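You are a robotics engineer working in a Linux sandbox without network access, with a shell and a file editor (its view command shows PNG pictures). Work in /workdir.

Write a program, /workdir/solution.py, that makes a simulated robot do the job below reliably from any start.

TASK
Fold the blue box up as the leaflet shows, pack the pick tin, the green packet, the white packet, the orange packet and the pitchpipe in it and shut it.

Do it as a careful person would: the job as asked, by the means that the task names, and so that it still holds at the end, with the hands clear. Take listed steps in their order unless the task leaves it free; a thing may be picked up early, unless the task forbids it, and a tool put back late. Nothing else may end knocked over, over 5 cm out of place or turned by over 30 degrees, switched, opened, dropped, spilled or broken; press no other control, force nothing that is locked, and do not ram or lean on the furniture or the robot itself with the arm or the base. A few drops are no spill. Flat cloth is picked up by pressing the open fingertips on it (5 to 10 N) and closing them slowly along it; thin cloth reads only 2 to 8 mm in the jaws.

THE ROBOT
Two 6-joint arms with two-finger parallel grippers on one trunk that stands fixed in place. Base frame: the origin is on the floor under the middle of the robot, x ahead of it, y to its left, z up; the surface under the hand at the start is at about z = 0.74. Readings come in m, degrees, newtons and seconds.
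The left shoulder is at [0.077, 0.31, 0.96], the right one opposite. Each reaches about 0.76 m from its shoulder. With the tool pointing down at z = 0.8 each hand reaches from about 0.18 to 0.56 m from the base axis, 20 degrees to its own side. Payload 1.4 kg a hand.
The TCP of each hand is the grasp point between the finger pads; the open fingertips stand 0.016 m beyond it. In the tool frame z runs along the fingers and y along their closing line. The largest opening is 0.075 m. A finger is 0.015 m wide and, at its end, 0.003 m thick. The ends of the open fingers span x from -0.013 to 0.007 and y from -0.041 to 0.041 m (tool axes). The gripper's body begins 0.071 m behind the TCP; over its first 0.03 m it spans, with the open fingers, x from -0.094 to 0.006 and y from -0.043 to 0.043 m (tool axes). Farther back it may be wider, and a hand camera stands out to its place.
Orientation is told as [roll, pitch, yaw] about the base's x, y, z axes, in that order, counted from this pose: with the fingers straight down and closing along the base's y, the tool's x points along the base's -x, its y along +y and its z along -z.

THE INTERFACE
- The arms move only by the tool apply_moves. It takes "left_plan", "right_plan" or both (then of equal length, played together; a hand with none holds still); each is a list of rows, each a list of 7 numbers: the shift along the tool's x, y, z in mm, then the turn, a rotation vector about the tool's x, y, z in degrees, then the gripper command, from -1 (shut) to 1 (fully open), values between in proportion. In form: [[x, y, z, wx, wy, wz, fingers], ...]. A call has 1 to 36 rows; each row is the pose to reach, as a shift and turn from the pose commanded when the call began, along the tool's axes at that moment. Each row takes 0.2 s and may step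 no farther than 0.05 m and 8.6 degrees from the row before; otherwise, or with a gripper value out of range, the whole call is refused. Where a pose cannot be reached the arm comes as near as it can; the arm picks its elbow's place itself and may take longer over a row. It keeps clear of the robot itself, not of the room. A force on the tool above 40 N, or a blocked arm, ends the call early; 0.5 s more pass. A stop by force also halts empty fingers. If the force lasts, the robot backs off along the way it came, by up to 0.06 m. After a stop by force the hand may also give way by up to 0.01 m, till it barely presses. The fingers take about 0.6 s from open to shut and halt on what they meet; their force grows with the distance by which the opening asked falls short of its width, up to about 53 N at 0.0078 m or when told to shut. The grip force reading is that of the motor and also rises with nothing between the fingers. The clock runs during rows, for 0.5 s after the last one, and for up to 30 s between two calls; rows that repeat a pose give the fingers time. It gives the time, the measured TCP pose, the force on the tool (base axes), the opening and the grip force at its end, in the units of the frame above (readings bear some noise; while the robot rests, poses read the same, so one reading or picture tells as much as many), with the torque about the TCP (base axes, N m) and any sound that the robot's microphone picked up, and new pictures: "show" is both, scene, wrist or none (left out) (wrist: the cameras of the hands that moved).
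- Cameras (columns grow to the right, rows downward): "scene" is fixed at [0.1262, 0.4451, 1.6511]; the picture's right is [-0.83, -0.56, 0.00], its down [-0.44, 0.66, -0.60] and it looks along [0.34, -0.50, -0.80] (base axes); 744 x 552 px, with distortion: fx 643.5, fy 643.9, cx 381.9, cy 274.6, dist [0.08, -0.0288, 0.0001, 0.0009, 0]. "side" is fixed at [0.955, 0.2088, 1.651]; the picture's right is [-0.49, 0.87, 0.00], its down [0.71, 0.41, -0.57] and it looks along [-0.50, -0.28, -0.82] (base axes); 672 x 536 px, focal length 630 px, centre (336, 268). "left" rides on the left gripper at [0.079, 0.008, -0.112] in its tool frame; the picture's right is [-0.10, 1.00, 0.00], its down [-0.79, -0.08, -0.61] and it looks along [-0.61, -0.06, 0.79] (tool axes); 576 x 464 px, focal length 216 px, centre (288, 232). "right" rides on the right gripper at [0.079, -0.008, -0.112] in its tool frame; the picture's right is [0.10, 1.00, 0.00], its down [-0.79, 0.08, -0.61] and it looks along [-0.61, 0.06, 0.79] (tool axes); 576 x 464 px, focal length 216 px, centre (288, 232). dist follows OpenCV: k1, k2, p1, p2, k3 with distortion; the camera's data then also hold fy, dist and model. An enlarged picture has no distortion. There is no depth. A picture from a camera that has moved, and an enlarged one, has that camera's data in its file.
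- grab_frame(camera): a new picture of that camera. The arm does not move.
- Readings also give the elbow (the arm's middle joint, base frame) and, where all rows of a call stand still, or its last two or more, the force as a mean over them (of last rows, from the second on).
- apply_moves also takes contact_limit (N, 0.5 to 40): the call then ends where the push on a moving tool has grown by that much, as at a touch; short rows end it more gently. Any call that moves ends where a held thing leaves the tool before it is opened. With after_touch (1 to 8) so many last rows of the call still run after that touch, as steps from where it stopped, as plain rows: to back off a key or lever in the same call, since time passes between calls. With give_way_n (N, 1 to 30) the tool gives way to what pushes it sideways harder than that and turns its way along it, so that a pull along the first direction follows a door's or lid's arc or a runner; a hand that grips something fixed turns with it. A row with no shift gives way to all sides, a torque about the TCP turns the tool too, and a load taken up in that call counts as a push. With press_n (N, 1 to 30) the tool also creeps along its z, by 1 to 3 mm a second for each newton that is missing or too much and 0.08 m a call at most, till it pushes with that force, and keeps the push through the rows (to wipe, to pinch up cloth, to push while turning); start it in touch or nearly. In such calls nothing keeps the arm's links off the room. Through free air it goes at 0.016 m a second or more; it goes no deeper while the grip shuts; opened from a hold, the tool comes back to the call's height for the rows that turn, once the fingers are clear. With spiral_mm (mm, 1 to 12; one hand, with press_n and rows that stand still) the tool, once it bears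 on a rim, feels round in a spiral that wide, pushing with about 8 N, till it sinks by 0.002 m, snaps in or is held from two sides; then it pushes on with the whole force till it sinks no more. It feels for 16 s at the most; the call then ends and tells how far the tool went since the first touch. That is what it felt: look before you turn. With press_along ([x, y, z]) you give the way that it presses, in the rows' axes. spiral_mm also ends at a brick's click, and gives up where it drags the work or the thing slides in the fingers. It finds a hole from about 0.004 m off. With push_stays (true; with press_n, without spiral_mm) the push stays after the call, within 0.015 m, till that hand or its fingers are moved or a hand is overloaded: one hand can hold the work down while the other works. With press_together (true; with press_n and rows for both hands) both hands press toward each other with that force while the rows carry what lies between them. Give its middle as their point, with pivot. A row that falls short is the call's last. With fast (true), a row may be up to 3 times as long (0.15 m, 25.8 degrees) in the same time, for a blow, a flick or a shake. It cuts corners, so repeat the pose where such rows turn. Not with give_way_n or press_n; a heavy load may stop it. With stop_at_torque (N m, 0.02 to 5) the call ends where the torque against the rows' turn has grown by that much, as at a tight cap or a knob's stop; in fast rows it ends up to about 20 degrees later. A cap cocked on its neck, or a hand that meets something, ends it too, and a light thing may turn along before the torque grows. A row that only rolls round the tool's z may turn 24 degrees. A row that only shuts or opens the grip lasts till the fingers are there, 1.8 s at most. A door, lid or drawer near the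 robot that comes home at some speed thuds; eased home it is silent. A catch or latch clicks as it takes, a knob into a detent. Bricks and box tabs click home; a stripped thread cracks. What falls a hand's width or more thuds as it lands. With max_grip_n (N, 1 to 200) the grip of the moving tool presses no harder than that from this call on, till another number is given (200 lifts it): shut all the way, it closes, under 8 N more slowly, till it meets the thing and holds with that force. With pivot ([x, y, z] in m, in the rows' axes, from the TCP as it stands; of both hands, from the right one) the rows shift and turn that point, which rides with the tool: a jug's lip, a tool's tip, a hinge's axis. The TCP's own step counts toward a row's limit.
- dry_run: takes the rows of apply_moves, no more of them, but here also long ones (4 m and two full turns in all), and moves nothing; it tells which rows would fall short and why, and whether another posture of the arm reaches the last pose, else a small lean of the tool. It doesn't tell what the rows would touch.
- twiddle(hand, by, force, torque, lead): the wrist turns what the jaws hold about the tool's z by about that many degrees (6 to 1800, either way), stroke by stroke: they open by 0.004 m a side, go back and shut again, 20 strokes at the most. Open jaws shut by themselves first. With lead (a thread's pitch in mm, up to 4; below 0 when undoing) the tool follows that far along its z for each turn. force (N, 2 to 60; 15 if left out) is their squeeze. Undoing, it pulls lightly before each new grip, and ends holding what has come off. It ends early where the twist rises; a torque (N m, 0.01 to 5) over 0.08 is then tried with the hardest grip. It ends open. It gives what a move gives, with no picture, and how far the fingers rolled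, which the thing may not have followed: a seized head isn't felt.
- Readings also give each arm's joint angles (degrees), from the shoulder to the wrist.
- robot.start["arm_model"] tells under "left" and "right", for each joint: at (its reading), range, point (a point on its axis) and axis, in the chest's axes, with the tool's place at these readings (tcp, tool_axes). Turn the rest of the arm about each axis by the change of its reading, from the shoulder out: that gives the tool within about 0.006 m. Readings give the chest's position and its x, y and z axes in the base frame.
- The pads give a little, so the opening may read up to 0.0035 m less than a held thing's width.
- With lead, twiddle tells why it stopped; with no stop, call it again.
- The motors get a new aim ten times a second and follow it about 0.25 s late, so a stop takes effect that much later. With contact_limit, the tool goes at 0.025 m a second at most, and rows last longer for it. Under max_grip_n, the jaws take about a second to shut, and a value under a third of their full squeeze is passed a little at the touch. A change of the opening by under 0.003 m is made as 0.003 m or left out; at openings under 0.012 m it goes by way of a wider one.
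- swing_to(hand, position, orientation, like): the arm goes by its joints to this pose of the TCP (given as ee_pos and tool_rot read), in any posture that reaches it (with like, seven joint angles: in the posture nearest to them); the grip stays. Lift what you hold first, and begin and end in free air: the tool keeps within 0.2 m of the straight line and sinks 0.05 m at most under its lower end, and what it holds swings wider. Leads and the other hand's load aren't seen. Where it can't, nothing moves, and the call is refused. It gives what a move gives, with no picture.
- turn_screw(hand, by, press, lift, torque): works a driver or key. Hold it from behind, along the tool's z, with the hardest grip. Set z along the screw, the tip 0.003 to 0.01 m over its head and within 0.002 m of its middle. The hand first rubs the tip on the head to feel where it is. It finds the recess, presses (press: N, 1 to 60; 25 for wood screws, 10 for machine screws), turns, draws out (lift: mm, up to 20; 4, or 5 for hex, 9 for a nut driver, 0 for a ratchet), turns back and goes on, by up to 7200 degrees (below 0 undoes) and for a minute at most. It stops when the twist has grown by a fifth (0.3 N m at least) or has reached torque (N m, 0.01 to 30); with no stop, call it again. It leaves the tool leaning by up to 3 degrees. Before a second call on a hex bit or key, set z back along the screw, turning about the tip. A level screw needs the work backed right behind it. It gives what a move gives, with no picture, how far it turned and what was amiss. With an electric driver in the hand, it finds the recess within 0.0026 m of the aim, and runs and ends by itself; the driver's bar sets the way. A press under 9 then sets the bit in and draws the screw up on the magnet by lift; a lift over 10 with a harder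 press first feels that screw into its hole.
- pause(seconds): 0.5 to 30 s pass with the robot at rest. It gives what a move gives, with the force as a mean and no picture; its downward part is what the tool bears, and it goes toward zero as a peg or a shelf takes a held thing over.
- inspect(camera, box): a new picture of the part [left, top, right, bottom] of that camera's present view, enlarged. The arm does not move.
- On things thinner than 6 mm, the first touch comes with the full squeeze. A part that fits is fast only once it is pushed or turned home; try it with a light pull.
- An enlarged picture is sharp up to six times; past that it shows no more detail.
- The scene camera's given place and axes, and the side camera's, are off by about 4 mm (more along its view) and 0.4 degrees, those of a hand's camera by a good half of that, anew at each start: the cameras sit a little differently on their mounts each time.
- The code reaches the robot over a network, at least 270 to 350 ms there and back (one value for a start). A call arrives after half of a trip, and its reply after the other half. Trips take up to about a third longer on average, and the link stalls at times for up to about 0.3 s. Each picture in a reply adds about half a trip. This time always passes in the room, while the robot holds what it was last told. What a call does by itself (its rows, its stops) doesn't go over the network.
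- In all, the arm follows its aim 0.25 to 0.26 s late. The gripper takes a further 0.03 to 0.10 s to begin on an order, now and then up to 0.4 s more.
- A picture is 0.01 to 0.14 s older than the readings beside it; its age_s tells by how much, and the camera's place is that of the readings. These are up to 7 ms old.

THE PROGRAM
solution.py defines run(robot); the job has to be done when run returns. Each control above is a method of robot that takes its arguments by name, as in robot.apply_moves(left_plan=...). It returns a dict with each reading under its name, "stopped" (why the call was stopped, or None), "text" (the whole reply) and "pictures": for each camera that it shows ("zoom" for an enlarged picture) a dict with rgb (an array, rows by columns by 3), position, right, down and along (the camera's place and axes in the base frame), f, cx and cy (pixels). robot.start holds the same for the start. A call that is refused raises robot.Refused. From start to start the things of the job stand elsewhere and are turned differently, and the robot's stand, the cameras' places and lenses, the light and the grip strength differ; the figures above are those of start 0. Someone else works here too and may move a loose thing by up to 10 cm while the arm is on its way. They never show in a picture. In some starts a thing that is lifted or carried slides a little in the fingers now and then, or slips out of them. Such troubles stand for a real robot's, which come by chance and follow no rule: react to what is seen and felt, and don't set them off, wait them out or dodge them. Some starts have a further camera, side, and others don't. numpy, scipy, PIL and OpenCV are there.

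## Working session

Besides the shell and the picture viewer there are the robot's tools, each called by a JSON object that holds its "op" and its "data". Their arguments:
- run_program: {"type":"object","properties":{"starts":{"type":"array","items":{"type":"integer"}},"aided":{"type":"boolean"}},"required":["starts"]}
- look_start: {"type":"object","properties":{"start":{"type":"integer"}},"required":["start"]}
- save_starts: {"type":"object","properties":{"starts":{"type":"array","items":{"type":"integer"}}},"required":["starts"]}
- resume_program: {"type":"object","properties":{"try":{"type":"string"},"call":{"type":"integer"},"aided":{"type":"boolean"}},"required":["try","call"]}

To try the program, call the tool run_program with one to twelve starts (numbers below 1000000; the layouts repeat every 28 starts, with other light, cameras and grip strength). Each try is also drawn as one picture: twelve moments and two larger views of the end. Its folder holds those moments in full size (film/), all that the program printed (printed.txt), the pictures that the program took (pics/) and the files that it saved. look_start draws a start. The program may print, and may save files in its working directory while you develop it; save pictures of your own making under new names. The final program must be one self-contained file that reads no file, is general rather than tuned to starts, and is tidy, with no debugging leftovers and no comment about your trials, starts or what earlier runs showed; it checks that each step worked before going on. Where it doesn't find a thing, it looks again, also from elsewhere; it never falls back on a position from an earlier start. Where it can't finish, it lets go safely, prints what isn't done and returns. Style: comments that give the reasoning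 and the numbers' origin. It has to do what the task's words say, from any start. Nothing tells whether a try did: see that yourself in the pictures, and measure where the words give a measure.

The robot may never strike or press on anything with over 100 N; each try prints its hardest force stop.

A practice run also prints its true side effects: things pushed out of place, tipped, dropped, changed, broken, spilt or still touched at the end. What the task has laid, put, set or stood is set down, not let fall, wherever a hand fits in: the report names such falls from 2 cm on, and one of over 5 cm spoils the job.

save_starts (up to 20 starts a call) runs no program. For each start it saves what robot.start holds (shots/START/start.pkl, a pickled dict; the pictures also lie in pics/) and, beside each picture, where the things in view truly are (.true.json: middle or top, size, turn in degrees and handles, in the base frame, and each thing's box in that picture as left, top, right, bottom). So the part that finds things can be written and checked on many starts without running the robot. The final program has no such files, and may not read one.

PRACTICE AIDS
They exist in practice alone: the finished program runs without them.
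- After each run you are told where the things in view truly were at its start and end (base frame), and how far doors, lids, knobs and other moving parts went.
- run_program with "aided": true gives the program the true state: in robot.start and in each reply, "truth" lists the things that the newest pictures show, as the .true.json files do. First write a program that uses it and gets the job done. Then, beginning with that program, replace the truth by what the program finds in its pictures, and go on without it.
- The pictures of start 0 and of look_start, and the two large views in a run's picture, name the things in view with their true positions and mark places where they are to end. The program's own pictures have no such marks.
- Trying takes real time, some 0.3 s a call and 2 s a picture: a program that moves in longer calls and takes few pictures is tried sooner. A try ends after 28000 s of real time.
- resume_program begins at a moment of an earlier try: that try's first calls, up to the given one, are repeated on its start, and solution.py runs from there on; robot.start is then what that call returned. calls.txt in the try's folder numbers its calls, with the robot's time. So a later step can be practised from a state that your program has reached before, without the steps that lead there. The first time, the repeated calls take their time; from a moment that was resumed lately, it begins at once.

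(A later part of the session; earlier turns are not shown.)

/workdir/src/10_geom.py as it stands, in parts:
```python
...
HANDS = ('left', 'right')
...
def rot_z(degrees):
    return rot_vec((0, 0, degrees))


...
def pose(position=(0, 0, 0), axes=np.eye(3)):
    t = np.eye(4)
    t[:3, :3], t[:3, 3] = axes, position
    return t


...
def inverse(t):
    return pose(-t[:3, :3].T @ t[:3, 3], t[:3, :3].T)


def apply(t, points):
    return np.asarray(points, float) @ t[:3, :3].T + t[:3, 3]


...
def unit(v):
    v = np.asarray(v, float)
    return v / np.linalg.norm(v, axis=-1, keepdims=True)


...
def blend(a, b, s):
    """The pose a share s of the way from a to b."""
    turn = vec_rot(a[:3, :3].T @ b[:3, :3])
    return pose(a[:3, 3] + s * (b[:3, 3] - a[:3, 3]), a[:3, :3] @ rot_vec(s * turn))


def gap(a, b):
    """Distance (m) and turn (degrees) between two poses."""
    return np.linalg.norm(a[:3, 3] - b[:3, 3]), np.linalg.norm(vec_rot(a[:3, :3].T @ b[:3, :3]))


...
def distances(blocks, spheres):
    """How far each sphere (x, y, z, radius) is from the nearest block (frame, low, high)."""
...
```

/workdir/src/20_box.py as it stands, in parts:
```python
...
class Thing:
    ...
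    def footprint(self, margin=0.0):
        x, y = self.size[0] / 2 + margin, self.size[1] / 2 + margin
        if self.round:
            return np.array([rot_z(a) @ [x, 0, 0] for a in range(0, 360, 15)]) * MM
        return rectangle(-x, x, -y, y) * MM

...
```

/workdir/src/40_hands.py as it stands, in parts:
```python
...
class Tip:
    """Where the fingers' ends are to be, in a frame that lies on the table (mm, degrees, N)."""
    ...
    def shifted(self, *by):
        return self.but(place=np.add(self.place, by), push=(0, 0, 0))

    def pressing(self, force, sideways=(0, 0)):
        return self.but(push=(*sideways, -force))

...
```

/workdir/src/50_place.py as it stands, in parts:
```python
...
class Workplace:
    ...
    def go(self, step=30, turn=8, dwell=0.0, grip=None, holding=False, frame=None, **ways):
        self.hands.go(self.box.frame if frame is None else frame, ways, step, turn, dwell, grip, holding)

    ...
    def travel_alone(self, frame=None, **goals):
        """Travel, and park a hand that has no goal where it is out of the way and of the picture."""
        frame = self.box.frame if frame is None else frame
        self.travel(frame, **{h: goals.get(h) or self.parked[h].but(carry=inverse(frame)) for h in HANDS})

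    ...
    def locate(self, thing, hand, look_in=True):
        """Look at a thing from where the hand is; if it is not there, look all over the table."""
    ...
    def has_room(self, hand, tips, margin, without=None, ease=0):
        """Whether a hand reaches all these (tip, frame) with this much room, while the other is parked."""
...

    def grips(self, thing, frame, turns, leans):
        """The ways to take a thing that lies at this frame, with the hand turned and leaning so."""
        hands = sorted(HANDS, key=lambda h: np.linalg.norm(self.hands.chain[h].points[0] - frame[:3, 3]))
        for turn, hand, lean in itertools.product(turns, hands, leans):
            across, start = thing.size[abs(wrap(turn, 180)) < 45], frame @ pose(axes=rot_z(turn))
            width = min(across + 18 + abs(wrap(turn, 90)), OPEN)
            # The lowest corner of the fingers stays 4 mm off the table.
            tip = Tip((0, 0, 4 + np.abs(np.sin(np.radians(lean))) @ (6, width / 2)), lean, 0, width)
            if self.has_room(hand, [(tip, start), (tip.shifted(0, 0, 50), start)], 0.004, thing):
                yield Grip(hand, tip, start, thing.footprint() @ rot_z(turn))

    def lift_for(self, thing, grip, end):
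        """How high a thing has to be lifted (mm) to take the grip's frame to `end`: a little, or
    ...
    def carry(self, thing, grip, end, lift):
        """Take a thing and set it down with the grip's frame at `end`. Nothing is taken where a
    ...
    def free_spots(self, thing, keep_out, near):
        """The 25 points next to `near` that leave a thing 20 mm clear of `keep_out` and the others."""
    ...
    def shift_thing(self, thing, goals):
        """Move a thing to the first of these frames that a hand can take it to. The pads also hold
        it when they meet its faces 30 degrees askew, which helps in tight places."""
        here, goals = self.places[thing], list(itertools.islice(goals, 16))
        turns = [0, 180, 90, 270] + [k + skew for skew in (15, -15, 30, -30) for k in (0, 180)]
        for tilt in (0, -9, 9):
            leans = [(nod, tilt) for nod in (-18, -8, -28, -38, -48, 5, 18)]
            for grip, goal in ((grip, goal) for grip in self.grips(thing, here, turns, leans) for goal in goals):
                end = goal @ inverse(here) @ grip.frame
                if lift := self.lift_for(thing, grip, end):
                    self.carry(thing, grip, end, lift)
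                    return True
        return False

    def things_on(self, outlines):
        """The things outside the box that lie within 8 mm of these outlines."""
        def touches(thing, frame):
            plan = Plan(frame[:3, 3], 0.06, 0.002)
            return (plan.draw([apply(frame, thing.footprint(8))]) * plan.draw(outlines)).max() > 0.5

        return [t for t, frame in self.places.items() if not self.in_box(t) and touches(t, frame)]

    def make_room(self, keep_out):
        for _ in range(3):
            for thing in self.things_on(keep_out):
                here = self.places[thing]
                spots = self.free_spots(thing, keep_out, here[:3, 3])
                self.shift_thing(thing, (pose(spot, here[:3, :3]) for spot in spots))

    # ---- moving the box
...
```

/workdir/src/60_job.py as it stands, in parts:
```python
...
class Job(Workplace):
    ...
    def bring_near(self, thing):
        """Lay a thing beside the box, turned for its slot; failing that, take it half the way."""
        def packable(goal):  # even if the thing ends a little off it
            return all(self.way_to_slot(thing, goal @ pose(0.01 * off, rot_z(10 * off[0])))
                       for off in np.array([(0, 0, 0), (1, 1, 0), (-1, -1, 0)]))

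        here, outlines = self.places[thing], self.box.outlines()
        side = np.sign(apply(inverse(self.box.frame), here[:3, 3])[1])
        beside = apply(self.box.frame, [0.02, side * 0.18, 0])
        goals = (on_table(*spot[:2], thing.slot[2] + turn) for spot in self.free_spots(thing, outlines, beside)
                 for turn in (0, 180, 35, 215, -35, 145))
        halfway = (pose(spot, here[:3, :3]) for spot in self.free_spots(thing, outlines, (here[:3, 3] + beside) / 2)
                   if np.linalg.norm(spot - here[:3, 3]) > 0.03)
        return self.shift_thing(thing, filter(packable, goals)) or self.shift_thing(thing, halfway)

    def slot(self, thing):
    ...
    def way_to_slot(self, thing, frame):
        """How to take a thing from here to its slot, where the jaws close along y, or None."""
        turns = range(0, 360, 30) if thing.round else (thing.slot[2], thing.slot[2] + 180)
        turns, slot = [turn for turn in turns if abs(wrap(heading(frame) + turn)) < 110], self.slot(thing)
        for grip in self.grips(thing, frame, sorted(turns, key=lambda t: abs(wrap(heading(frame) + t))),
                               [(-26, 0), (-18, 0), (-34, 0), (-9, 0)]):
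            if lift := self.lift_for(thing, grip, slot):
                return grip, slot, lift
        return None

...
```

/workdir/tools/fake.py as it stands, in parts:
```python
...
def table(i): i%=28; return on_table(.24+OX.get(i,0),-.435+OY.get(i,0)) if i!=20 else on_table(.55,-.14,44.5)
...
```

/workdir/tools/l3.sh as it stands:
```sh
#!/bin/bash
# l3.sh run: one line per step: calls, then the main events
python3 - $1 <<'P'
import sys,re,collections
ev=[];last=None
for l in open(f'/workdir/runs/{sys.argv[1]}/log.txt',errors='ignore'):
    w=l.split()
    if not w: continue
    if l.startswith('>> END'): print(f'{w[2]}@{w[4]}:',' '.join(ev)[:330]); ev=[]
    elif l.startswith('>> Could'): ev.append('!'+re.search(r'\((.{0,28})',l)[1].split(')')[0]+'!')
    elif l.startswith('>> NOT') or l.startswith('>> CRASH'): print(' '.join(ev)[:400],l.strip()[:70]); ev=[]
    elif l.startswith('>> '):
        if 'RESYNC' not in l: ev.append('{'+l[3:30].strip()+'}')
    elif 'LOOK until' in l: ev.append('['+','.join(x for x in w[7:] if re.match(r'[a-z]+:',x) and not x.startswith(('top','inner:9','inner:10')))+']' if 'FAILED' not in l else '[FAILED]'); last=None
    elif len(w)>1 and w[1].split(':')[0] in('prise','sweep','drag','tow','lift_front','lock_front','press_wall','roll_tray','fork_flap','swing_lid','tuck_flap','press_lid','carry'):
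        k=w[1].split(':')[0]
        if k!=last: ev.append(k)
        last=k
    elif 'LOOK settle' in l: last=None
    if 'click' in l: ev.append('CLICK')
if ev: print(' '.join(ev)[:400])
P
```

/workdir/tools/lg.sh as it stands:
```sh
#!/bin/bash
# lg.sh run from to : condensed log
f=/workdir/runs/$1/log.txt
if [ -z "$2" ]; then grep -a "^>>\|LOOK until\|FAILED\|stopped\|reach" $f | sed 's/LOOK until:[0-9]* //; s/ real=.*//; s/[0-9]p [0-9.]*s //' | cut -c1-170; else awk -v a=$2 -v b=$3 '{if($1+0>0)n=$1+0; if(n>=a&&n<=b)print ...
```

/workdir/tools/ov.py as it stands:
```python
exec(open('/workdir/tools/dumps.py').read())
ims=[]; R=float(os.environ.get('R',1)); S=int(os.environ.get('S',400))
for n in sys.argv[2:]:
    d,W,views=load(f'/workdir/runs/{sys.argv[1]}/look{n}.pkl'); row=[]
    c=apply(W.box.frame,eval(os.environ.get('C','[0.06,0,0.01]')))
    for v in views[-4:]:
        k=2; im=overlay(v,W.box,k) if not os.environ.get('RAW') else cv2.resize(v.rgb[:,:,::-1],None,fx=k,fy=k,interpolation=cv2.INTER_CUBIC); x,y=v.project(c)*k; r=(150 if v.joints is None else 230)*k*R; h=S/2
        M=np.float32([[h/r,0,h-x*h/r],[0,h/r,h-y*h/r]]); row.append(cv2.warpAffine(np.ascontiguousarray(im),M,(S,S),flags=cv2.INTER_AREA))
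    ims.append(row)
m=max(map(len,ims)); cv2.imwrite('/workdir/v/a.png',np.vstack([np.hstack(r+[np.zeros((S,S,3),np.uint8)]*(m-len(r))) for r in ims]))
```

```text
truly, at the start (base frame, m): blue box middle [0.461, -0.092, 0.741], turned -67.0 degrees; pick tin middle [0.313, 0.184, 0.748], turned -171.0 degrees; blue box inside top [0.462, -0.092, 0.743], turned -67.0 degrees; green packet middle [0.603, 0.165, 0.749], turned 52.0 degrees; white packet middle [0.318, 0.09, 0.748], turned 164.0 degrees; orange packet middle [0.659, -0.253, 0.75], turned 163.0 degrees; pitchpipe middle [0.411, -0.301, 0.748], turned 9.0 degrees; blue box inner wall middle [0.324, -0.15, 0.741], turned to 0.0 degrees (shut 90.0, open 0.0); blue box left front ear middle [0.329, -0.028, 0.741], turned to -0.0 degrees (shut 90.0, open 0.0); blue box wall top middle [0.348, -0.139, 0.741], turned to -0.0 degrees (shut 90.0, open 0.0); blue box front wall middle [0.373, -0.129, 0.741], turned to -0.0 degrees (shut 90.0, open 0.0); blue box left side middle [0.418, 0.009, 0.741], turned to 0.0 degrees (shut 90.0, open 0.0); blue box right front ear middle [0.414, -0.231, 0.741], turned to -0.0 degrees (shut 90.0, open 0.0); hand brush middle [0.405, 0.385, 0.889], turned -88.0 degrees; blue box right side middle [0.503, -0.194, 0.741], turned to 0.0 degrees (shut 90.0, open 0.0); blue box left back ear middle [0.506, 0.046, 0.741], turned to 0.0 degrees (shut 90.0, open 0.0)
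truly, at the end (base frame, m): blue box middle [0.353, -0.079, 0.741], turned -91.0 degrees; pick tin middle [0.385, -0.044, 0.751], turned 90.0 degrees; blue box inside top [0.355, -0.079, 0.743], turned -91.0 degrees; green packet middle [0.334, -0.029, 0.752], turned -3.0 degrees; white packet middle [0.326, -0.078, 0.751], turned 178.0 degrees; orange packet middle [0.327, -0.125, 0.753], turned 178.0 degrees; pitchpipe middle [0.383, -0.119, 0.751], turned 7.0 degrees; blue box right lid wing middle [0.355, -0.161, 0.771], turned to 90.9 degrees (shut 90.0, open 0.0); blue box right side middle [0.351, -0.166, 0.765], turned to 89.4 degrees (shut 90.0, open 0.0); blue box right front ear middle [0.284, -0.135, 0.765], turned to 89.6 degrees (shut 90.0, open 0.0); blue box wall top middle [0.285, -0.077, 0.789], turned to 90.6 degrees (shut 90.0, open 0.0); blue box lid middle [0.36, -0.079, 0.789], turned to 92.1 degrees (shut 90.0, open 0.0); blue box lid flap middle [0.293, -0.078, 0.771], turned to 87.4 degrees (shut 90.0, open 0.0); blue box front wall middle [0.282, -0.077, 0.765], turned to 89.4 degrees (shut 90.0, open 0.0); blue box inner wall middle [0.289, -0.078, 0.765], turned to 88.6 degrees (shut 90.0, open 0.0); blue box right back ear middle [0.42, -0.141, 0.765], turned to 90.0 degrees (shut 90.0, open 0.0)
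truly, parts that move: blue box inner wall turns from 90 (shut) to 0 (open) degrees: 0 at the start, 0 to 110.9 on the way, 88.6 at the end; blue box left front ear turns from 90 (shut) to 0 (open) degrees: -0 at the start, -32.5 to 158.9 on the way, 89.6 at the end; blue box wall top turns from 90 (shut) to 0 (open) degrees: -0 at the start, -0 to 95.2 on the way, 90.6 at the end; blue box front wall turns from 90 (shut) to 0 (open) degrees: -0 at the start, -0 to 90.6 on the way, 89.4 at the end; blue box left side turns from 90 (shut) to 0 (open) degrees: 0 at the start, -0.1 to 148 on the way, 89.4 at the end; blue box right front ear turns from 90 (shut) to 0 (open) degrees: -0 at the start, -43.4 to 156.2 on the way, 89.6 at the end; blue box right side turns from 90 (shut) to 0 (open) degrees: 0 at the start, 0 to 150.6 on the way, 89.4 at the end; blue box left back ear turns from 90 (shut) to 0 (open) degrees: 0 at the start, -32.5 to 164.9 on the way, 90.4 at the end
done

start 135: the program ran to its end; ended at 827 s after 459 calls; force stops 0; side effects: none; picture: runs/103_start135/film.png
truly, at the start (base frame, m): blue box middle [0.413, -0.06, 0.741], turned -109.0 degrees; pick tin middle [0.7, 0.147, 0.748], turned 178.0 degrees; blue box inside top [0.415, -0.06, 0.743], turned -109.0 degrees; green packet middle [0.54, 0.172, 0.749], turned 122.0 degrees; white packet middle [0.452, 0.138, 0.748], turned 118.0 degrees; orange packet middle [0.579, -0.355, 0.75], turned 67.0 degrees; pitchpipe middle [0.399, -0.309, 0.748], turned 180.0 degrees; hand brush middle [0.455, 0.385, 0.889], turned -88.0 degrees; blue box right front ear middle [0.285, -0.133, 0.741], turned to -0.0 degrees (shut 90.0, open 0.0); blue box right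 side middle [0.378, -0.164, 0.741], turned to 0.0 degrees (shut 90.0, open 0.0); sponge middle [0.452, 0.675, 0.866]; blue box front wall middle [0.323, -0.029, 0.741], turned to -0.0 degrees (shut 90.0, open 0.0); blue box wall top middle [0.297, -0.021, 0.741], turned to -0.0 degrees (shut 90.0, open 0.0); blue box inner wall middle [0.272, -0.012, 0.741], turned to -0.0 degrees (shut 90.0, open 0.0); blue box right back ear middle [0.467, -0.194, 0.741], turned to 0.0 degrees (shut 90.0, open 0.0); sanding block middle [0.535, 0.675, 0.865], turned -84.0 degrees
truly, at the end (base frame, m): blue box inside top [0.357, -0.086, 0.743], turned -95.0 degrees; blue box right lid wing middle [0.352, -0.168, 0.772], turned to 89.8 degrees (shut 90.0, open 0.0); blue box right side middle [0.347, -0.172, 0.765], turned to 89.3 degrees (shut 90.0, open 0.0); blue box wall top middle [0.287, -0.079, 0.789], turned to 90.2 degrees (shut 90.0, open 0.0); blue box lid middle [0.362, -0.086, 0.79], turned to 91.5 degrees (shut 90.0, open 0.0); blue box lid flap middle [0.295, -0.08, 0.772], turned to 87.9 degrees (shut 90.0, open 0.0); blue box inner wall middle [0.291, -0.08, 0.765], turned to 89.0 degrees (shut 90.0, open 0.0); blue box front wall middle [0.284, -0.079, 0.765], turned to 89.4 degrees (shut 90.0, open 0.0); blue box back wall middle [0.428, -0.092, 0.765], turned to 87.2 degrees (shut 90.0, open 0.0); blue box left lid wing middle [0.366, -0.005, 0.772], turned to 93.8 degrees (shut 90.0, open 0.0); blue box left back ear middle [0.429, -0.031, 0.765], turned to 89.4 degrees (shut 90.0, open 0.0); blue box left side middle [0.363, 0.001, 0.765], turned to 89.3 degrees (shut 90.0, open 0.0); sponge middle [0.452, 0.675, 0.866]; hand brush middle [0.455, 0.385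, 0.889], turned -88.0 degrees
truly, parts that move: blue box right front ear turns from 90 (shut) to 0 (open) degrees: -0 at the start, -28.7 to 159.1 on the way, 89.6 at the end; blue box right side turns from 90 (shut) to 0 (open) degrees: 0 at the start, 0 to 147.1 on the way, 89.3 at the end; blue box front wall turns from 90 (shut) to 0 (open) degrees: -0 at the start, -0 to 90.6 on the way, 89.4 at the end; blue box wall top turns from 90 (shut) to 0 (open) degrees: -0 at the start, -0 to 96.3 on the way, 90.2 at the end; blue box inner wall turns from 90 (shut) to 0 (open) degrees: -0 at the start, -0 to 110.4 on the way, 89 at the end; blue box right back ear turns from 90 (shut) to 0 (open) degrees: 0 at the start, -28.6 to 160.1 on the way, 89.4 at the end; blue box back wall turns from 90 (shut) to 0 (open) degrees: -0 at the start, -0 to 90.5 on the way, 87.2 at the end; blue box left front ear turns from 90 (shut) to 0 (open) degrees: -0 at the start, -29.2 to 158.9 on the way, 89.6 at the end
done

start 138: the program ran to its end; ended at 896 s after 503 calls; force stops 0; side effects: none; picture: runs/103_start138/film.png
truly, at the start (base frame, m): blue box middle [0.417, -0.083, 0.741], turned -106.0 degrees; pick tin middle [0.369, 0.148, 0.748], turned -105.0 degrees; blue box inside top [0.418, -0.083, 0.743], turned -106.0 degrees; green packet middle [0.535, 0.084, 0.749], turned 154.0 degrees; white packet middle [0.668, 0.121, 0.748], turned 71.0 degrees; orange packet middle [0.514, -0.405, 0.75], turned -177.0 degrees; pitchpipe middle [0.604, -0.322, 0.748], turned 39.0 degrees; hand brush middle [0.455, 0.335, 0.889], turned -88.0 degrees; blue box right side middle [0.386, -0.189, 0.741], turned to 0.0 degrees (shut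 90.0, open 0.0); blue box right front ear middle [0.292, -0.161, 0.741], turned to -0.0 degrees (shut 90.0, open 0.0); sponge middle [0.452, 0.625, 0.866]; blue box right back ear middle [0.477, -0.215, 0.741], turned to 0.0 degrees (shut 90.0, open 0.0); blue box front wall middle [0.325, -0.056, 0.741], turned to -0.0 degrees (shut 90.0, open 0.0); blue box wall top middle [0.299, -0.049, 0.741], turned to -0.0 degrees (shut 90.0, open 0.0); blue box inner wall middle [0.274, -0.041, 0.741], turned to -0.0 degrees (shut 90.0, open 0.0); blue box back wall middle [0.508, -0.11, 0.741], turned to -0.0 degrees (shut 90.0, open 0.0)
truly, at the end (base frame, m): blue box inside top [0.359, -0.112, 0.743], turned -92.0 degrees; blue box right lid wing middle [0.359, -0.193, 0.77], turned to 91.2 degrees (shut 90.0, open 0.0); blue box right side middle [0.354, -0.198, 0.765], turned to 89.4 degrees (shut 90.0, open 0.0); blue box wall top middle [0.289, -0.109, 0.789], turned to 90.5 degrees (shut 90.0, open 0.0); blue box lid middle [0.364, -0.112, 0.788], turned to 93.1 degrees (shut 90.0, open 0.0); blue box lid flap middle [0.297, -0.11, 0.768], turned to 86.5 degrees (shut 90.0, open 0.0); blue box front wall middle [0.285, -0.109, 0.765], turned to 89.4 degrees (shut 90.0, open 0.0); blue box inner wall middle [0.292, -0.109, 0.765], turned to 88.6 degrees (shut 90.0, open 0.0); blue box back wall middle [0.43, -0.114, 0.765], turned to 87.4 degrees (shut 90.0, open 0.0); blue box left lid wing middle [0.364, -0.032, 0.77], turned to 97.6 degrees (shut 90.0, open 0.0); sponge middle [0.452, 0.625, 0.866]; blue box left side middle [0.36, -0.025, 0.765], turned to 89.4 degrees (shut 90.0, open 0.0); hand brush middle [0.455, 0.335, 0.889], turned -88.0 degrees
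truly, parts that move: blue box right side turns from 90 (shut) to 0 (open) degrees: 0 at the start, 0 to 146.9 on the way, 89.4 at the end; blue box right front ear turns from 90 (shut) to 0 (open) degrees: -0 at the start, -28.2 to 154.6 on the way, 89.6 at the end; blue box right back ear turns from 90 (shut) to 0 (open) degrees: 0 at the start, -28.1 to 159.6 on the way, 89.7 at the end; blue box front wall turns from 90 (shut) to 0 (open) degrees: -0 at the start, -0 to 90.5 on the way, 89.4 at the end; blue box wall top turns from 90 (shut) to 0 (open) degrees: -0 at the start, -0 to 94 on the way, 90.5 at the end; blue box inner wall turns from 90 (shut) to 0 (open) degrees: -0 at the start, -0 to 110.9 on the way, 88.6 at the end; blue box back wall turns from 90 (shut) to 0 (open) degrees: -0 at the start, -0 to 90.5 on the way, 87.4 at the end; blue box right lid wing turns from 90 (shut) to 0 (open) degrees: 0 at the start, 0 to 160.9 on the way, 91.2 at the end
done
```

```bash
cd /workdir; for s in 103 113 115 116 118 122 127 129 134 135 138; do echo "$s $(grep -a 'press_lid' runs/103_start$s/log.txt | head -1 | sed 's/box([^ ]* //' | cut -c1-100) $(tools/l3.sh 103_start$s | grep -a -o '![^!]*!' | tr '\n' ' ')"; done; grep -a "^>>\|LOCATE" runs/103_start120/log.txt | cut -c1-130 | sed -n '1,60p'
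```

```text
103 379 press_lid:2109 l(100,130,89)w49F(3,-1,-1) r(-57,-24,49)w32F(-3,-1,2) flap:87 lid:93  
113 383 press_lid:2109 l(99,127,90)w49F(3,-1,0) r(-58,-23,50)w32F(-2,-1,2) flap:87 lid:93  
115 476 press_lid:2109 l(100,129,89)w50F(3,-1,0) r(-57,-22,50)w32F(-1,-2,8) flap:88 lid:92  
116 372 press_lid:2109 l(100,129,88)w49F(4,-2,-1) r(-56,-22,50)w32F(-2,-1,9) flap:88 lid:92  
118 413 press_lid:2109 l(98,130,88)w49F(4,-1,-1) r(-55,-20,51)w32F(0,-1,13) flap:89 lid:91  
122 437 press_lid:2109 l(100,131,86)w51F(1,0,-2) r(-58,-25,49)w32F(0,0,2) flap:86 lid:94  
127 421 press_lid:2109 l(100,129,89)w52F(3,-2,0) r(-56,-20,52)w32F(-2,-1,12) flap:90 lid:91  
129 450 press_lid:2109 l(100,129,89)w49F(3,-2,0) r(-55,-20,53)w33F(-2,-3,16) flap:89 lid:92 back:90  
134 376 press_lid:2109 l(100,129,88)w49F(3,-1,0) r(-56,-19,52)w33F(-1,-2,11) flap:88 lid:92  
135 453 press_lid:2109 l(100,130,89)w49F(4,-1,-1) r(-56,-20,52)w32F(0,0,12) flap:89 lid:91 back:90  
138 497 press_lid:2109 l(99,128,88)w49F(2,-1,-1) r(-56,-23,50)w32F(-2,0,3) flap:87 lid:93  
>> END survey call 34 t=54 real=69 cpu=7
39 LOCATE carry:1385 3p pick :(0,-2)0 moved 4
50 LOCATE carry:1412 3p pick :(-1,-7)0 moved 3
56 LOCATE carry:1385 3p green:(8,-3)2 moved 2
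67 LOCATE carry:1412 3p green:(4,-7)2 moved 4
>> END lay_out call 101 t=147 real=191 cpu=12
>> END raise_sides call 160 t=284 real=348 cpu=18
>> END turn_ears call 224 t=399 real=497 cpu=24
>> END build_front call 249 t=452 real=575 cpu=27
>> END crease_back call 263 t=488 real=621 cpu=29
>> END fold_flap call 281 t=524 real=665 cpu=31
>> END fold_wings call 323 t=606 real=765 cpu=34
327 LOCATE carry:1385 3p pick :(6,-8)1 moved 68
335 LOCATE carry:1385 3p pick :(4,0)1 moved 8
>> Could not pack all five things (the jaws did not close on the pick tin); looking again.
>> refound 31 pick :(9,-2)1
>> Could not pack all five things (there is no free way for the hands); looking again.
360 LOCATE pack_next:1921 7p pick :(5,-6)1 moved 0
364 LOCATE carry:1385 3p green:(11,-5)2 moved 7
375 LOCATE carry:1412 3p green:(12,-7)1 moved 7
388 LOCATE pack_next:1921 7p pick :(5,-4)1 moved 0
392 LOCATE carry:1385 3p green:(6,-1)1 moved 8
404 LOCATE carry:1412 3p green:(3,0)0 moved 0
419 LOCATE pack_next:1921 7p pick :(5,-6)1 moved 0
423 LOCATE carry:1385 3p white:(5,3)-1 moved 2
434 LOCATE carry:1412 3p white:(5,1)0 moved 3
447 LOCATE pack_next:1921 7p pick :(3,-8)1 moved 0
451 LOCATE carry:1385 3p white:(5,-3)0 moved 4
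463 LOCATE carry:1412 3p white:(2,-1)0 moved 0
478 LOCATE pack_next:1921 7p pick :(3,-6)1 moved 0
482 LOCATE carry:1385 3p orang:(-6,1)-3 moved 4
494 LOCATE carry:1412 3p orang:(-0,-1)-3 moved 2
506 LOCATE pack_next:1921 7p pick :(3,-6)1 moved 0
511 LOCATE carry:1385 3p pitch:(-8,-5)0 moved 6
523 LOCATE carry:1412 3p pitch:(1,-2)0 moved 8
535 LOCATE pack_next:1921 7p pick :(5,-6)1 moved 0
540 LOCATE pack_next:1942 3p green:(2,-2)0 moved 2
544 LOCATE pack_next:1942 3p white:(2,-1)6 moved 0
548 LOCATE pack_next:1942 3p pitch:(1,-2)0 moved 0
552 LOCATE pack_next:1942 3p orang:(-2,-0)3 moved 2
>> Could not pack all five things (no hand can get at the rest); looking again.
568 LOCATE pack_next:1921 7p pick :(5,-6)1 moved 0
573 LOCATE pack_next:1942 3p green:(2,-2)0 moved 0
577 LOCATE pack_next:1942 3p white:(2,-0)-0 moved 0
581 LOCATE pack_next:1942 3p pitch:(1,-2)0 moved 0
585 LOCATE pack_next:1942 3p orang:(-2,-0)3 moved 0
>> Could not pack all five things (no hand can get at the rest); looking again.
601 LOCATE pack_next:1921 7p pick :(3,-8)1 moved 0
605 LOCATE pack_next:1942 3p green:(2,-2)0 moved 0
609 LOCATE pack_next:1942 3p white:(2,-0)0 moved 0
613 LOCATE pack_next:1942 3p pitch:(1,-2)0 moved 0
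617 LOCATE pack_next:1942 3p orang:(-3,2)3 moved 2
>> Could not pack all five things (no hand can get at the rest); looking again.
633 LOCATE pack_next:1921 7p pick :(5,-6)1 moved 0
638 LOCATE pack_next:1942 3p green:(2,-2)0 moved 0
642 LOCATE pack_next:1942 3p white:(1,-0)0 moved 0
646 LOCATE pack_next:1942 3p pitch:(1,-2)0 moved 0
650 LOCATE pack_next:1942 3p orang:(-3,-0)3 moved 2
>> Could not pack all five things (no hand can get at the rest); looking again.
666 LOCATE pack_next:1921 7p pick :(3,-6)1 moved 0
```

```bash
cd /workdir; tools/lg.sh 103_start120 35 70 170 | grep -av "^[0-9]* [a-z_]*:[0-9]* box([^ ]* $"; echo ...; tools/lg.sh 103_start120 323 360 200; grep -a SURVEY runs/103_start120/log.txt | cut -c1-330; RAW=1 R=1.0 C='[0.08,0.25,0.0]' S=400 python3 tools/ov.py 103_start120 327 335 
```

```text
36 carry:1384 r(52,189,58)w60F(-5,-2,0) box(-0,0,1)-1/0 
39 LOCATE carry:1385 3p pick :(0,-2)0 moved 4
40 carry:1390 r(56,190,47)w60F(-3,-1,0) box(-0,0,1)-1/0 
41 carry:1391 r(57,191,8)w60F(1,0,0) box(-0,0,1)-1/0 
42 carry:1392 r(58,190,8)w41F(0,1,0) box(-0,0,1)-1/0 
43 carry:1398 r(57,191,19)w41F(1,-1,-2) box(-0,0,1)-1/0 
44 carry:1399 r(125,293,22)w41F(4,2,-1) box(-0,0,1)-1/0 
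45 carry:1407 r(123,294,8)w41F(0,-1,6) box(-0,0,1)-1/0 
46 carry:1410 r(125,295,8)w50F(-5,-3,1) box(-0,0,1)-1/0 
47 carry:1411 r(125,295,54)w50F(2,1,-2) box(-0,0,1)-1/0 
50 LOCATE carry:1412 3p pick :(-1,-7)0 moved 3
52 carry:1384 l(190,246,114)w74F(1,0,0) box(-0,0,1)-1/0 
53 carry:1384 l(173,220,56)w74F(-3,6,1) box(-0,0,1)-1/0 
56 LOCATE carry:1385 3p green:(8,-3)2 moved 2
57 carry:1390 l(172,221,45)w74F(2,-3,0) box(-0,0,1)-1/0 
58 carry:1391 l(172,220,10)w74F(-1,2,0) box(-0,0,1)-1/0 
59 carry:1392 l(174,220,9)w55F(2,-6,1) box(-0,0,1)-1/0 
60 carry:1398 l(173,220,22)w55F(5,-9,-3) box(-0,0,1)-1/0 
61 carry:1399 l(227,268,21)w55F(4,-6,-1) box(-0,0,1)-1/0 
62 carry:1407 l(227,267,8)w55F(0,-1,4) box(-0,0,1)-1/0 
63 carry:1410 l(229,265,9)w62F(-1,2,0) box(-0,0,1)-1/0 
64 carry:1411 l(229,267,55)w62F(0,0,-2) box(-0,0,1)-1/0 
67 LOCATE carry:1412 3p green:(4,-7)2 moved 4
68 reach_for_box:1479 l(-96,108,61)w0F(0,-1,1) r(-97,-110,61)w0F(0,0,2) box(-0,0,1)-1/0 
...
323 LOOK until:1174 4p 0.5s 468/436 e(0,1)-1.1 s(-5,-4)0 rw:90(91)
>> END fold_wings call 323 t=606 real=765 cpu=34
324 carry:1384 l(122,252,59)w60F(0,-1,1) box(0,1,1)-1/0 
327 LOCATE carry:1385 3p pick :(6,-8)1 moved 68
330 LOOK until:1174 3p 0.5s 308/282 e(1,0)-1.3 s(-5,-4)0 lbe:92(93) rbe:87(90)
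331 carry:1384 box(1,0,1)-1/0 
332 carry:1384 r(57,260,64)w75F(-5,-3,1) box(1,0,1)-1/0 
335 LOCATE carry:1385 3p pick :(4,0)1 moved 8
336 carry:1390 r(59,253,54)w75F(0,1,0) box(1,0,1)-1/0 
337 carry:1391 r(61,254,16)w75F(1,1,1) box(1,0,1)-1/0 
338 carry:1392 r(58,259,21)w0F(3,2,3) box(1,0,1)-1/0 
>> Could not pack all five things (the jaws did not close on the pick tin); looking again.
339 let_go:1160 box(1,0,1)-1/0 
340 let_go:1160 r(60,257,18)w30F(-1,-1,2) box(1,0,1)-1/0 
341 rise:1028 box(1,0,1)-1/0 
>> refound 31 pick :(9,-2)1
344 LOOK until:1174 3p 0.6s 314/291 e(1,0)-1.1 s(-5,-4)0
>> Could not pack all five things (there is no free way for the hands); looking again.
345 let_go:1160 box(1,0,1)-1/0 
346 let_go:1160 box(1,0,1)-1/0 
347 rise:1028 r(23,224,125)w60F(-6,-4,-1) box(1,0,1)-1/0 
350 LOOK until:1174 3p 0.3s 338/317 e(1,0)-1.2 s(-5,-4)0
351 look_in:1329 r(28,-7,88)w75F(-2,1,-1) box(1,0,1)-1/0 
355 locate:1320 box(1,0,1)-1/0 
356 locate:1320 box(1,0,1)-1/0 
360 LOCATE pack_next:1921 7p pick :(5,-6)1 moved 0
SURVEY table [ 250. -536.] 1.0 box [ 449.9 -217.3] 16 bias [-5.4 -1.2] pick :(4,0)0 green:(6,-3)2 white:(4,3)-1 orang:(-3,3)-3 pitch:(-3,-5)0 off {'left': ([-0.7,  0.8, -1.2,  2. ,  1.4, -0.4]), 'right': ([ 2.1, -0.6,  0.5, -2. ,  3.3, -1.1])} m [([ 0.4,  0.4, -1.1]), ([-0.6,  1.8, -0.1])]
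```

View /workdir/v/a.png

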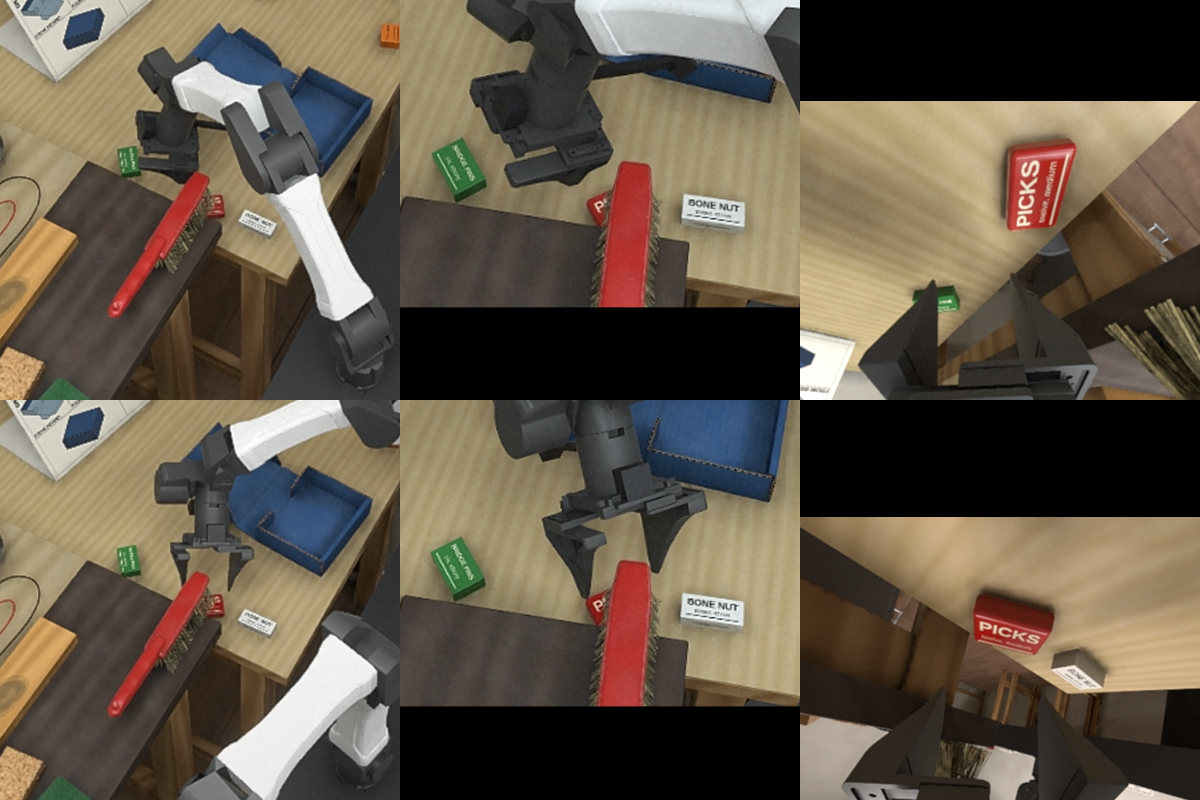

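```bash
cd /workdir; python3 - <<'E'
import sys; sys.path.insert(0,'tools'); from sub import sub
sub('50_place.py',[
(("        for tilt in (0, -9, 9):\n","    def things_on(self, outlines):"),
'''        leans = [(nod, 0) for nod in (-18, -8, -28, -38, -48, 5, 18)]
        for grip, goal in ((grip, goal) for grip in self.grips(thing, here, turns, leans) for goal in goals):
            end = goal @ inverse(here) @ grip.frame
            if lift := self.lift_for(thing, grip, end):
                self.carry(thing, grip, end, lift)
                return True
        return False

    def move_thing(self, thing, spots):
        """Move a thing, turned as it is, to the first of these spots that it can be brought to. Where
        no grip fits, as under the brush or far away, it is raked."""
        here = self.places[thing]
        if self.shift_thing(thing, (pose(spot, here[:3, :3]) for spot in spots)):
            return True
        start, blocks = pose(here[:3, 3]), self.blocks(thing)[1:]
        for spot in spots[:8]:
            frames, way = [blend(start, pose(spot), k / 6) for k in range(7)], unit(spot - start[:3, 3])
            swept = np.vstack([apply(frame @ pose(axes=here[:3, :3]), thing.footprint()) for frame in frames[1:]])
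            if distances(blocks, np.insert(swept + [0, 0, 0.012], 3, 0, axis=1)).min() < 0.004:
                continue
            for slant, bearing, hand, yaw in itertools.product((15, 30, 45), (0, 45, -45, 90, -90), HANDS,
                                                               (0, 30, -30, 60, -60, 90, -90)):
                tip = Tip((0, 0, thing.size[2] + 2), slant * (rot_z(bearing) @ way)[:2], yaw)
                poses = [(tip.shifted(0, 0, 14), start), (tip.shifted(0, 0, 50), frames[-1])]
                if self.has_room(hand, poses + [(tip.pressing(8), frame) for frame in frames], 0.008, thing):
                    self.rake(thing, hand, tip, frames[-1])
                    return True
        return False

    def rake(self, thing, hand, tip, end):
        """Press a leaning fingertip on a thing and slide it to this frame. The hand comes by the same
        way, just above the thing, so that it passes under what overhangs the table."""
        before = self.places[thing]
        self.travel_alone(end, **{hand: tip.shifted(0, 0, 50)})
        self.locate(thing, hand, look_in=False)
        if gap(before, self.places[thing])[0] > 0.012:
            return
        start = pose(self.places[thing][:3, 3])
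        pulling = tip.pressing(8, 3 * unit(end[:3, 3] - start[:3, 3])[:2])
        self.go(frame=end, **{hand: [tip.shifted(0, 0, 14)]})
        self.go(frame=start, step=20, **{hand: [tip.shifted(0, 0, 14)]})
        self.go(frame=start, step=6, **{hand: [tip, tip.pressing(8)]})
        self.places[thing] = end @ inverse(start) @ self.places[thing]
        self.go(frame=end, step=12, **{hand: [pulling, tip.pressing(8), tip, tip.shifted(0, 0, 50)]})
        self.locate(thing, hand)

'''),
('''                here = self.places[thing]
                spots = self.free_spots(thing, keep_out, here[:3, 3])
                self.shift_thing(thing, (pose(spot, here[:3, :3]) for spot in spots))
''','''                self.move_thing(thing, self.free_spots(thing, keep_out, self.places[thing][:3, 3]))
'''),
('''            tip = Tip((0, 0, 4 + np.abs(np.sin(np.radians(lean))) @ (6, width / 2)), lean, 0, width)
''','''            tip = Tip((0, 0, 4 + 6 * abs(math.sin(math.radians(nod)))), (nod, 0), 0, width)
'''),
('''    def grips(self, thing, frame, turns, leans):
        """The ways to take a thing that lies at this frame, with the hand turned and leaning so."""''','''    def grips(self, thing, frame, turns, nods):
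        """The ways to take a thing that lies at this frame, with the hand turned and nodding so."""'''),
("for turn, hand, lean in itertools.product(turns, hands, leans):","for turn, hand, nod in itertools.product(turns, hands, nods):"),
('''        leans = [(nod, 0) for nod in (-18, -8, -28, -38, -48, 5, 18)]
        for grip, goal in ((grip, goal) for grip in self.grips(thing, here, turns, leans) for goal in goals):
''','''        grips = self.grips(thing, here, turns, (-18, -8, -28, -38, -48, 5, 18))
        for grip, goal in ((grip, goal) for grip in grips for goal in goals):
'''),
])
sub('60_job.py',[
('''        halfway = (pose(spot, here[:3, :3]) for spot in self.free_spots(thing, outlines, (here[:3, 3] + beside) / 2)
                   if np.linalg.norm(spot - here[:3, 3]) > 0.03)
        return self.shift_thing(thing, filter(packable, goals)) or self.shift_thing(thing, halfway)
''','''        halfway = [spot for spot in self.free_spots(thing, outlines, (here[:3, 3] + beside) / 2)
                   if np.linalg.norm(spot - here[:3, 3]) > 0.03]
        return self.shift_thing(thing, filter(packable, goals)) or self.move_thing(thing, halfway)
'''),
('''                               [(-26, 0), (-18, 0), (-34, 0), (-9, 0)]):''','''                               (-26, -18, -34, -9)):'''),
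])
E
grep -n "^def distances" -A12 src/10_geom.py; grep -n "def blocks" -A10 src/20_box.py; sed -n 1,80p tools/fake.py | cut -c1-220
```

```text
100:def distances(blocks, spheres):
101-    """How far each sphere (x, y, z, radius) is from the nearest block (frame, low, high)."""
102-    frames, low, high = map(np.array, zip(*blocks))
103-    local = (spheres[:, :3] - frames[:, None, :3, 3]) @ frames[:, :3, :3]
104-    beyond = np.maximum(low[:, None] - local, local - high[:, None])
105-    signed = np.linalg.norm(np.maximum(beyond, 0), axis=2) + np.minimum(beyond.max(2), 0)
106-    return signed.min(0) - spheres[:, 3]
107-
108-
109-def between(these, those):
110-    """The gaps between two sets of spheres."""
111-    return cdist(these[:, :3], those[:, :3]) - these[:, 3:] - those[:, 3]
112-
117:    def blocks(self):
118-        return [(t, [*PANELS[name].outline.min(0), 0], [*PANELS[name].outline.max(0), CARD * MM])
119-                for name, t in self.poses().items()]
120-
121-
122-# --------------------------------------------------------------------------- the things to pack
123-
124-@dataclasses.dataclass(frozen=True)
125-class Thing:
126-    """Sizes in mm. Its frame lies under its middle, with x along its longer side."""
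127-    name: str
"""kinematic stand-in: runs the whole job with perfect sight; reports reach and clearance"""
exec(open('/workdir/tools/load.py').read().replace('[1-5]','[1-6]'))
OX={2:.05,3:.05,23:.05,26:.05,1:-.05,9:-.05,14:-.05,17:-.05,27:-.05}
OY={**{i:-.05 for i in(1,2,9,11,14,15,25,26)},**{i:-.1 for i in (7,8,13,27)}}
def table(i): i%=28; return on_table(.24+OX.get(i,0),-.435+OY.get(i,0)) if i!=20 else on_table(.55,-.14,44.5)
NAMES=['fin']*2*len(COARSE_FACE)+['palm']*9+['neck']*2+['stalk']*4+['cam','m5a','m5b','m4','fa1','fa2','fa3','elb']
class Fake:
    class Refused(Exception): pass
    def __init__(s,i):
        s.st=pickle.load(open(f'/workdir/shots/{i}/start.pkl','rb')); s.ch={h:Chain(s.st,h) for h in HANDS}
        s.T={h:read_pose(s.st,h) for h in HANDS}; s.q={h:np.array(s.st[h+'_joint angles'])[Chain.USED] for h in HANDS}; s.w={h:75 for h in HANDS}
        s.t=0; s.job=None; s.held={}; s.start=s.reply(); s.m={}; s.why=collections.defaultdict(str); s.calls=0
    def reply(s):
        r=dict(s.st); r.update(stopped=None,text='click click',clock=s.t)
        for h in HANDS:
            r[h+'_ee_pos']=s.T[h][:3,3]; r[h+'_tool_rot']=Rotation.from_matrix(s.T[h][:3,:3]@TOOL_DOWN).as_euler('xyz',degrees=True)
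            q=np.zeros(7); q[Chain.USED]=s.q[h]; r[h+'_joint angles']=q; r[h+'_grip_width']=max(s.w[h],s.held.get(h,0))*MM
        return r
    def note(s,k,v,why=''):
        f=sys._getframe(); names=[]
        while f: names.append(f.f_code.co_name); f=f.f_back
        names=[n for n in names if n not in('note','np2','check','apply_moves','play','go','<lambda>','until','attempt','<module>','main','hold','approach','grip','travel_alone')]
        names+=['end','end']; key=(names[1]+'*' if names[0]=='travel' and names[1]!='travel' else names[2]+'*' if names[0]=='travel' else names[0],k)
        s.why[key]=why if v<s.m.get(key,999) else s.why[key]; s.m[key]=min(s.m.get(key,999),v)
    def check(s):
        J=s.job
        if J is None or J.table is None: return
        B={h:J.hands.body(h,s.q[h],s.w[h]) for h in HANDS}; A=np.vstack(list(B.values())); l,r=B.values()
        g=between(l,r); i,j=np.unravel_index(g.argmin(),g.shape); s.note('hands',g.min()*1000-15,NAMES[i]+'-'+NAMES[j])
        s.note('beam',distances([BEAM],A).min()*1000); A=np.vstack([J.hands.body(h,s.q[h]+J.hands.offset[h],s.w[h]) for h in HANDS])
        for n,b in zip(('wall','bench','brush','leaflet'),ROOM[1:]): d=distances([(J.table,*b)],A); s.note(n,d.min()*1000,NAMES[d.argmin()%len(l)]+'lr'[d.argmin()//len(l)])
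        s.note('table',distances([(J.table,*ROOM[0])],A[A[:,3]>0.0115]).min()*1000+5)
    def apply_moves(s,**kw):
        T0=dict(s.T); n=len(kw.get('left_plan') or kw['right_plan']); s.calls+=1
        for k in range(n):
            ch=False
            for h in HANDS:
                if h+'_plan' in kw:
                    r=kw[h+'_plan'][k]; T=T0[h]@pose(np.array(r[:3])*MM,rot_vec(r[3:6])); g=gap(T,s.T[h])
                    assert g[0]<0.05 and g[1]<8.6,g
                    s.T[h]=T; s.w[h]=(r[6]+1)*37.5; q0=s.q[h]; s.q[h],ok=s.ch[h].solve(T,s.q[h],0)
                    if not ok: s.note('joint '+h,-1)
                    if 'max_grip_n' in kw: s.held[h]={15:66,200:0,12:9,24:9}.get(kw['max_grip_n'],getattr(s,'across',0))
                    ch|=g[0]>1e-5 or g[1]>1e-3
            if ch: s.check()
        s.t+=n*.2+.9
        return s.reply()
class FakeJob(Job):
    def look(s,step_back=False): s.doubts={}; s.nlooks=getattr(s,'nlooks',0)+1
    def locate(s,thing,hand,look_in=True): look_in and s.in_box(thing) and s.travel_alone(**{hand: Tip((28, SIGN[hand] * 8, 88), (5, SIGN[hand] * 5), width=OPEN)})
    def carry(s,thing,grip,end,height): s.hands.robot.across=min(np.ptp(grip.rim[:,1])*1000,grip.tip.width-8); s.log.append(f'^{height}'); return super().carry(thing,grip,end,height)
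    def shift_thing(s,thing,spots):
        if len(s.log)>22: raise Trouble('loop')
        a=s.places[thing]; ok=super().shift_thing(thing,spots); s.log.append(f'{thing.name[:2]}:{gap(a,s.places[thing])[0]*1000:.0f}' if ok else thing.name[:2]+':NO'); return ok
    def survey(s):
        s.hands.rise(1.04); s.hands.travel(np.eye(4), s.parked, [BEAM]); t=truth(s.i%28); s.log=[]
        s.table=table(s.i); s.parked['right']=s.parked['right'].shifted(0,min(0,s.table[1,3]*1000+435),0); b=t['blue box']; s.box=Box(on_table(*b['centre'][:2],b['yaw']+90),{})
        s.eyes.views=lambda h:[]; s.eyes.view=lambda h:None; s.eyes.feel=lambda *a:0; s.log.append(f'T{len(s.tour())}')
        s.places={th:on_table(*t[th.name]['centre'][:2],t[th.name]['yaw']) for th in THINGS}
        tips = {h: Tip((-25, k * 62, CARD + 2), (-18, k * 16)) for h, k in SIGN.items()}; f=s.over_blank(); s.reach_for_box(tips,f); s.bear(f,tips,14); s.go(frame=f, **{h: [tip.shifted(0, 0, 60)] for h, tip in tips.items
_np=Hands.needed_posture
def np2(s,hand,tip,frame,ease):
    if ease==12 and s.posture(hand,tip,frame) is None: s.robot.note('ease '+hand,-next((e for e in (2,4,6,8,10,12) if s.posture(hand,tip,frame,e) is not None),99))
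    return _np(s,hand,tip,frame,ease)
Hands.needed_posture=np2
import builtins
def print(*a):
    if a[0] not in SAID: builtins.print(*a,flush=True)
    if str(a[0]).startswith('Could not'): SAID.add(a[0])
SAID=set()
def main(i,lim=dict(hands=7,beam=3,wall=3,bench=3,brush=2,leaflet=6,table=6)):
    f=Fake(i%28); J=FakeJob(f); O=pickle.load(open('/workdir/tools/offsets.pkl','rb')); J.hands.offset=O[i%len(O)] if i>27 else J.hands.offset; J.i=i; f.job=J; t0=time.time()
    for st in J.steps():
        try: st()
        except Trouble as e:
            print('  FAIL',st.__name__,e)
            break
    sys.stdout.reconfigure(line_buffering=True); print(i,OX.get(i%28,0),OY.get(i%28,0),'NO'*any('NO' in x for x in J.log),'|',' '.join(f'{a}/{k}:{v:.0f}'+(f.why[a,k] if os.environ.get('WHY') else '') for (a,k),v in f.m.i
if __name__=='__main__':
    for i in eval(sys.argv[1]): main(i)
```

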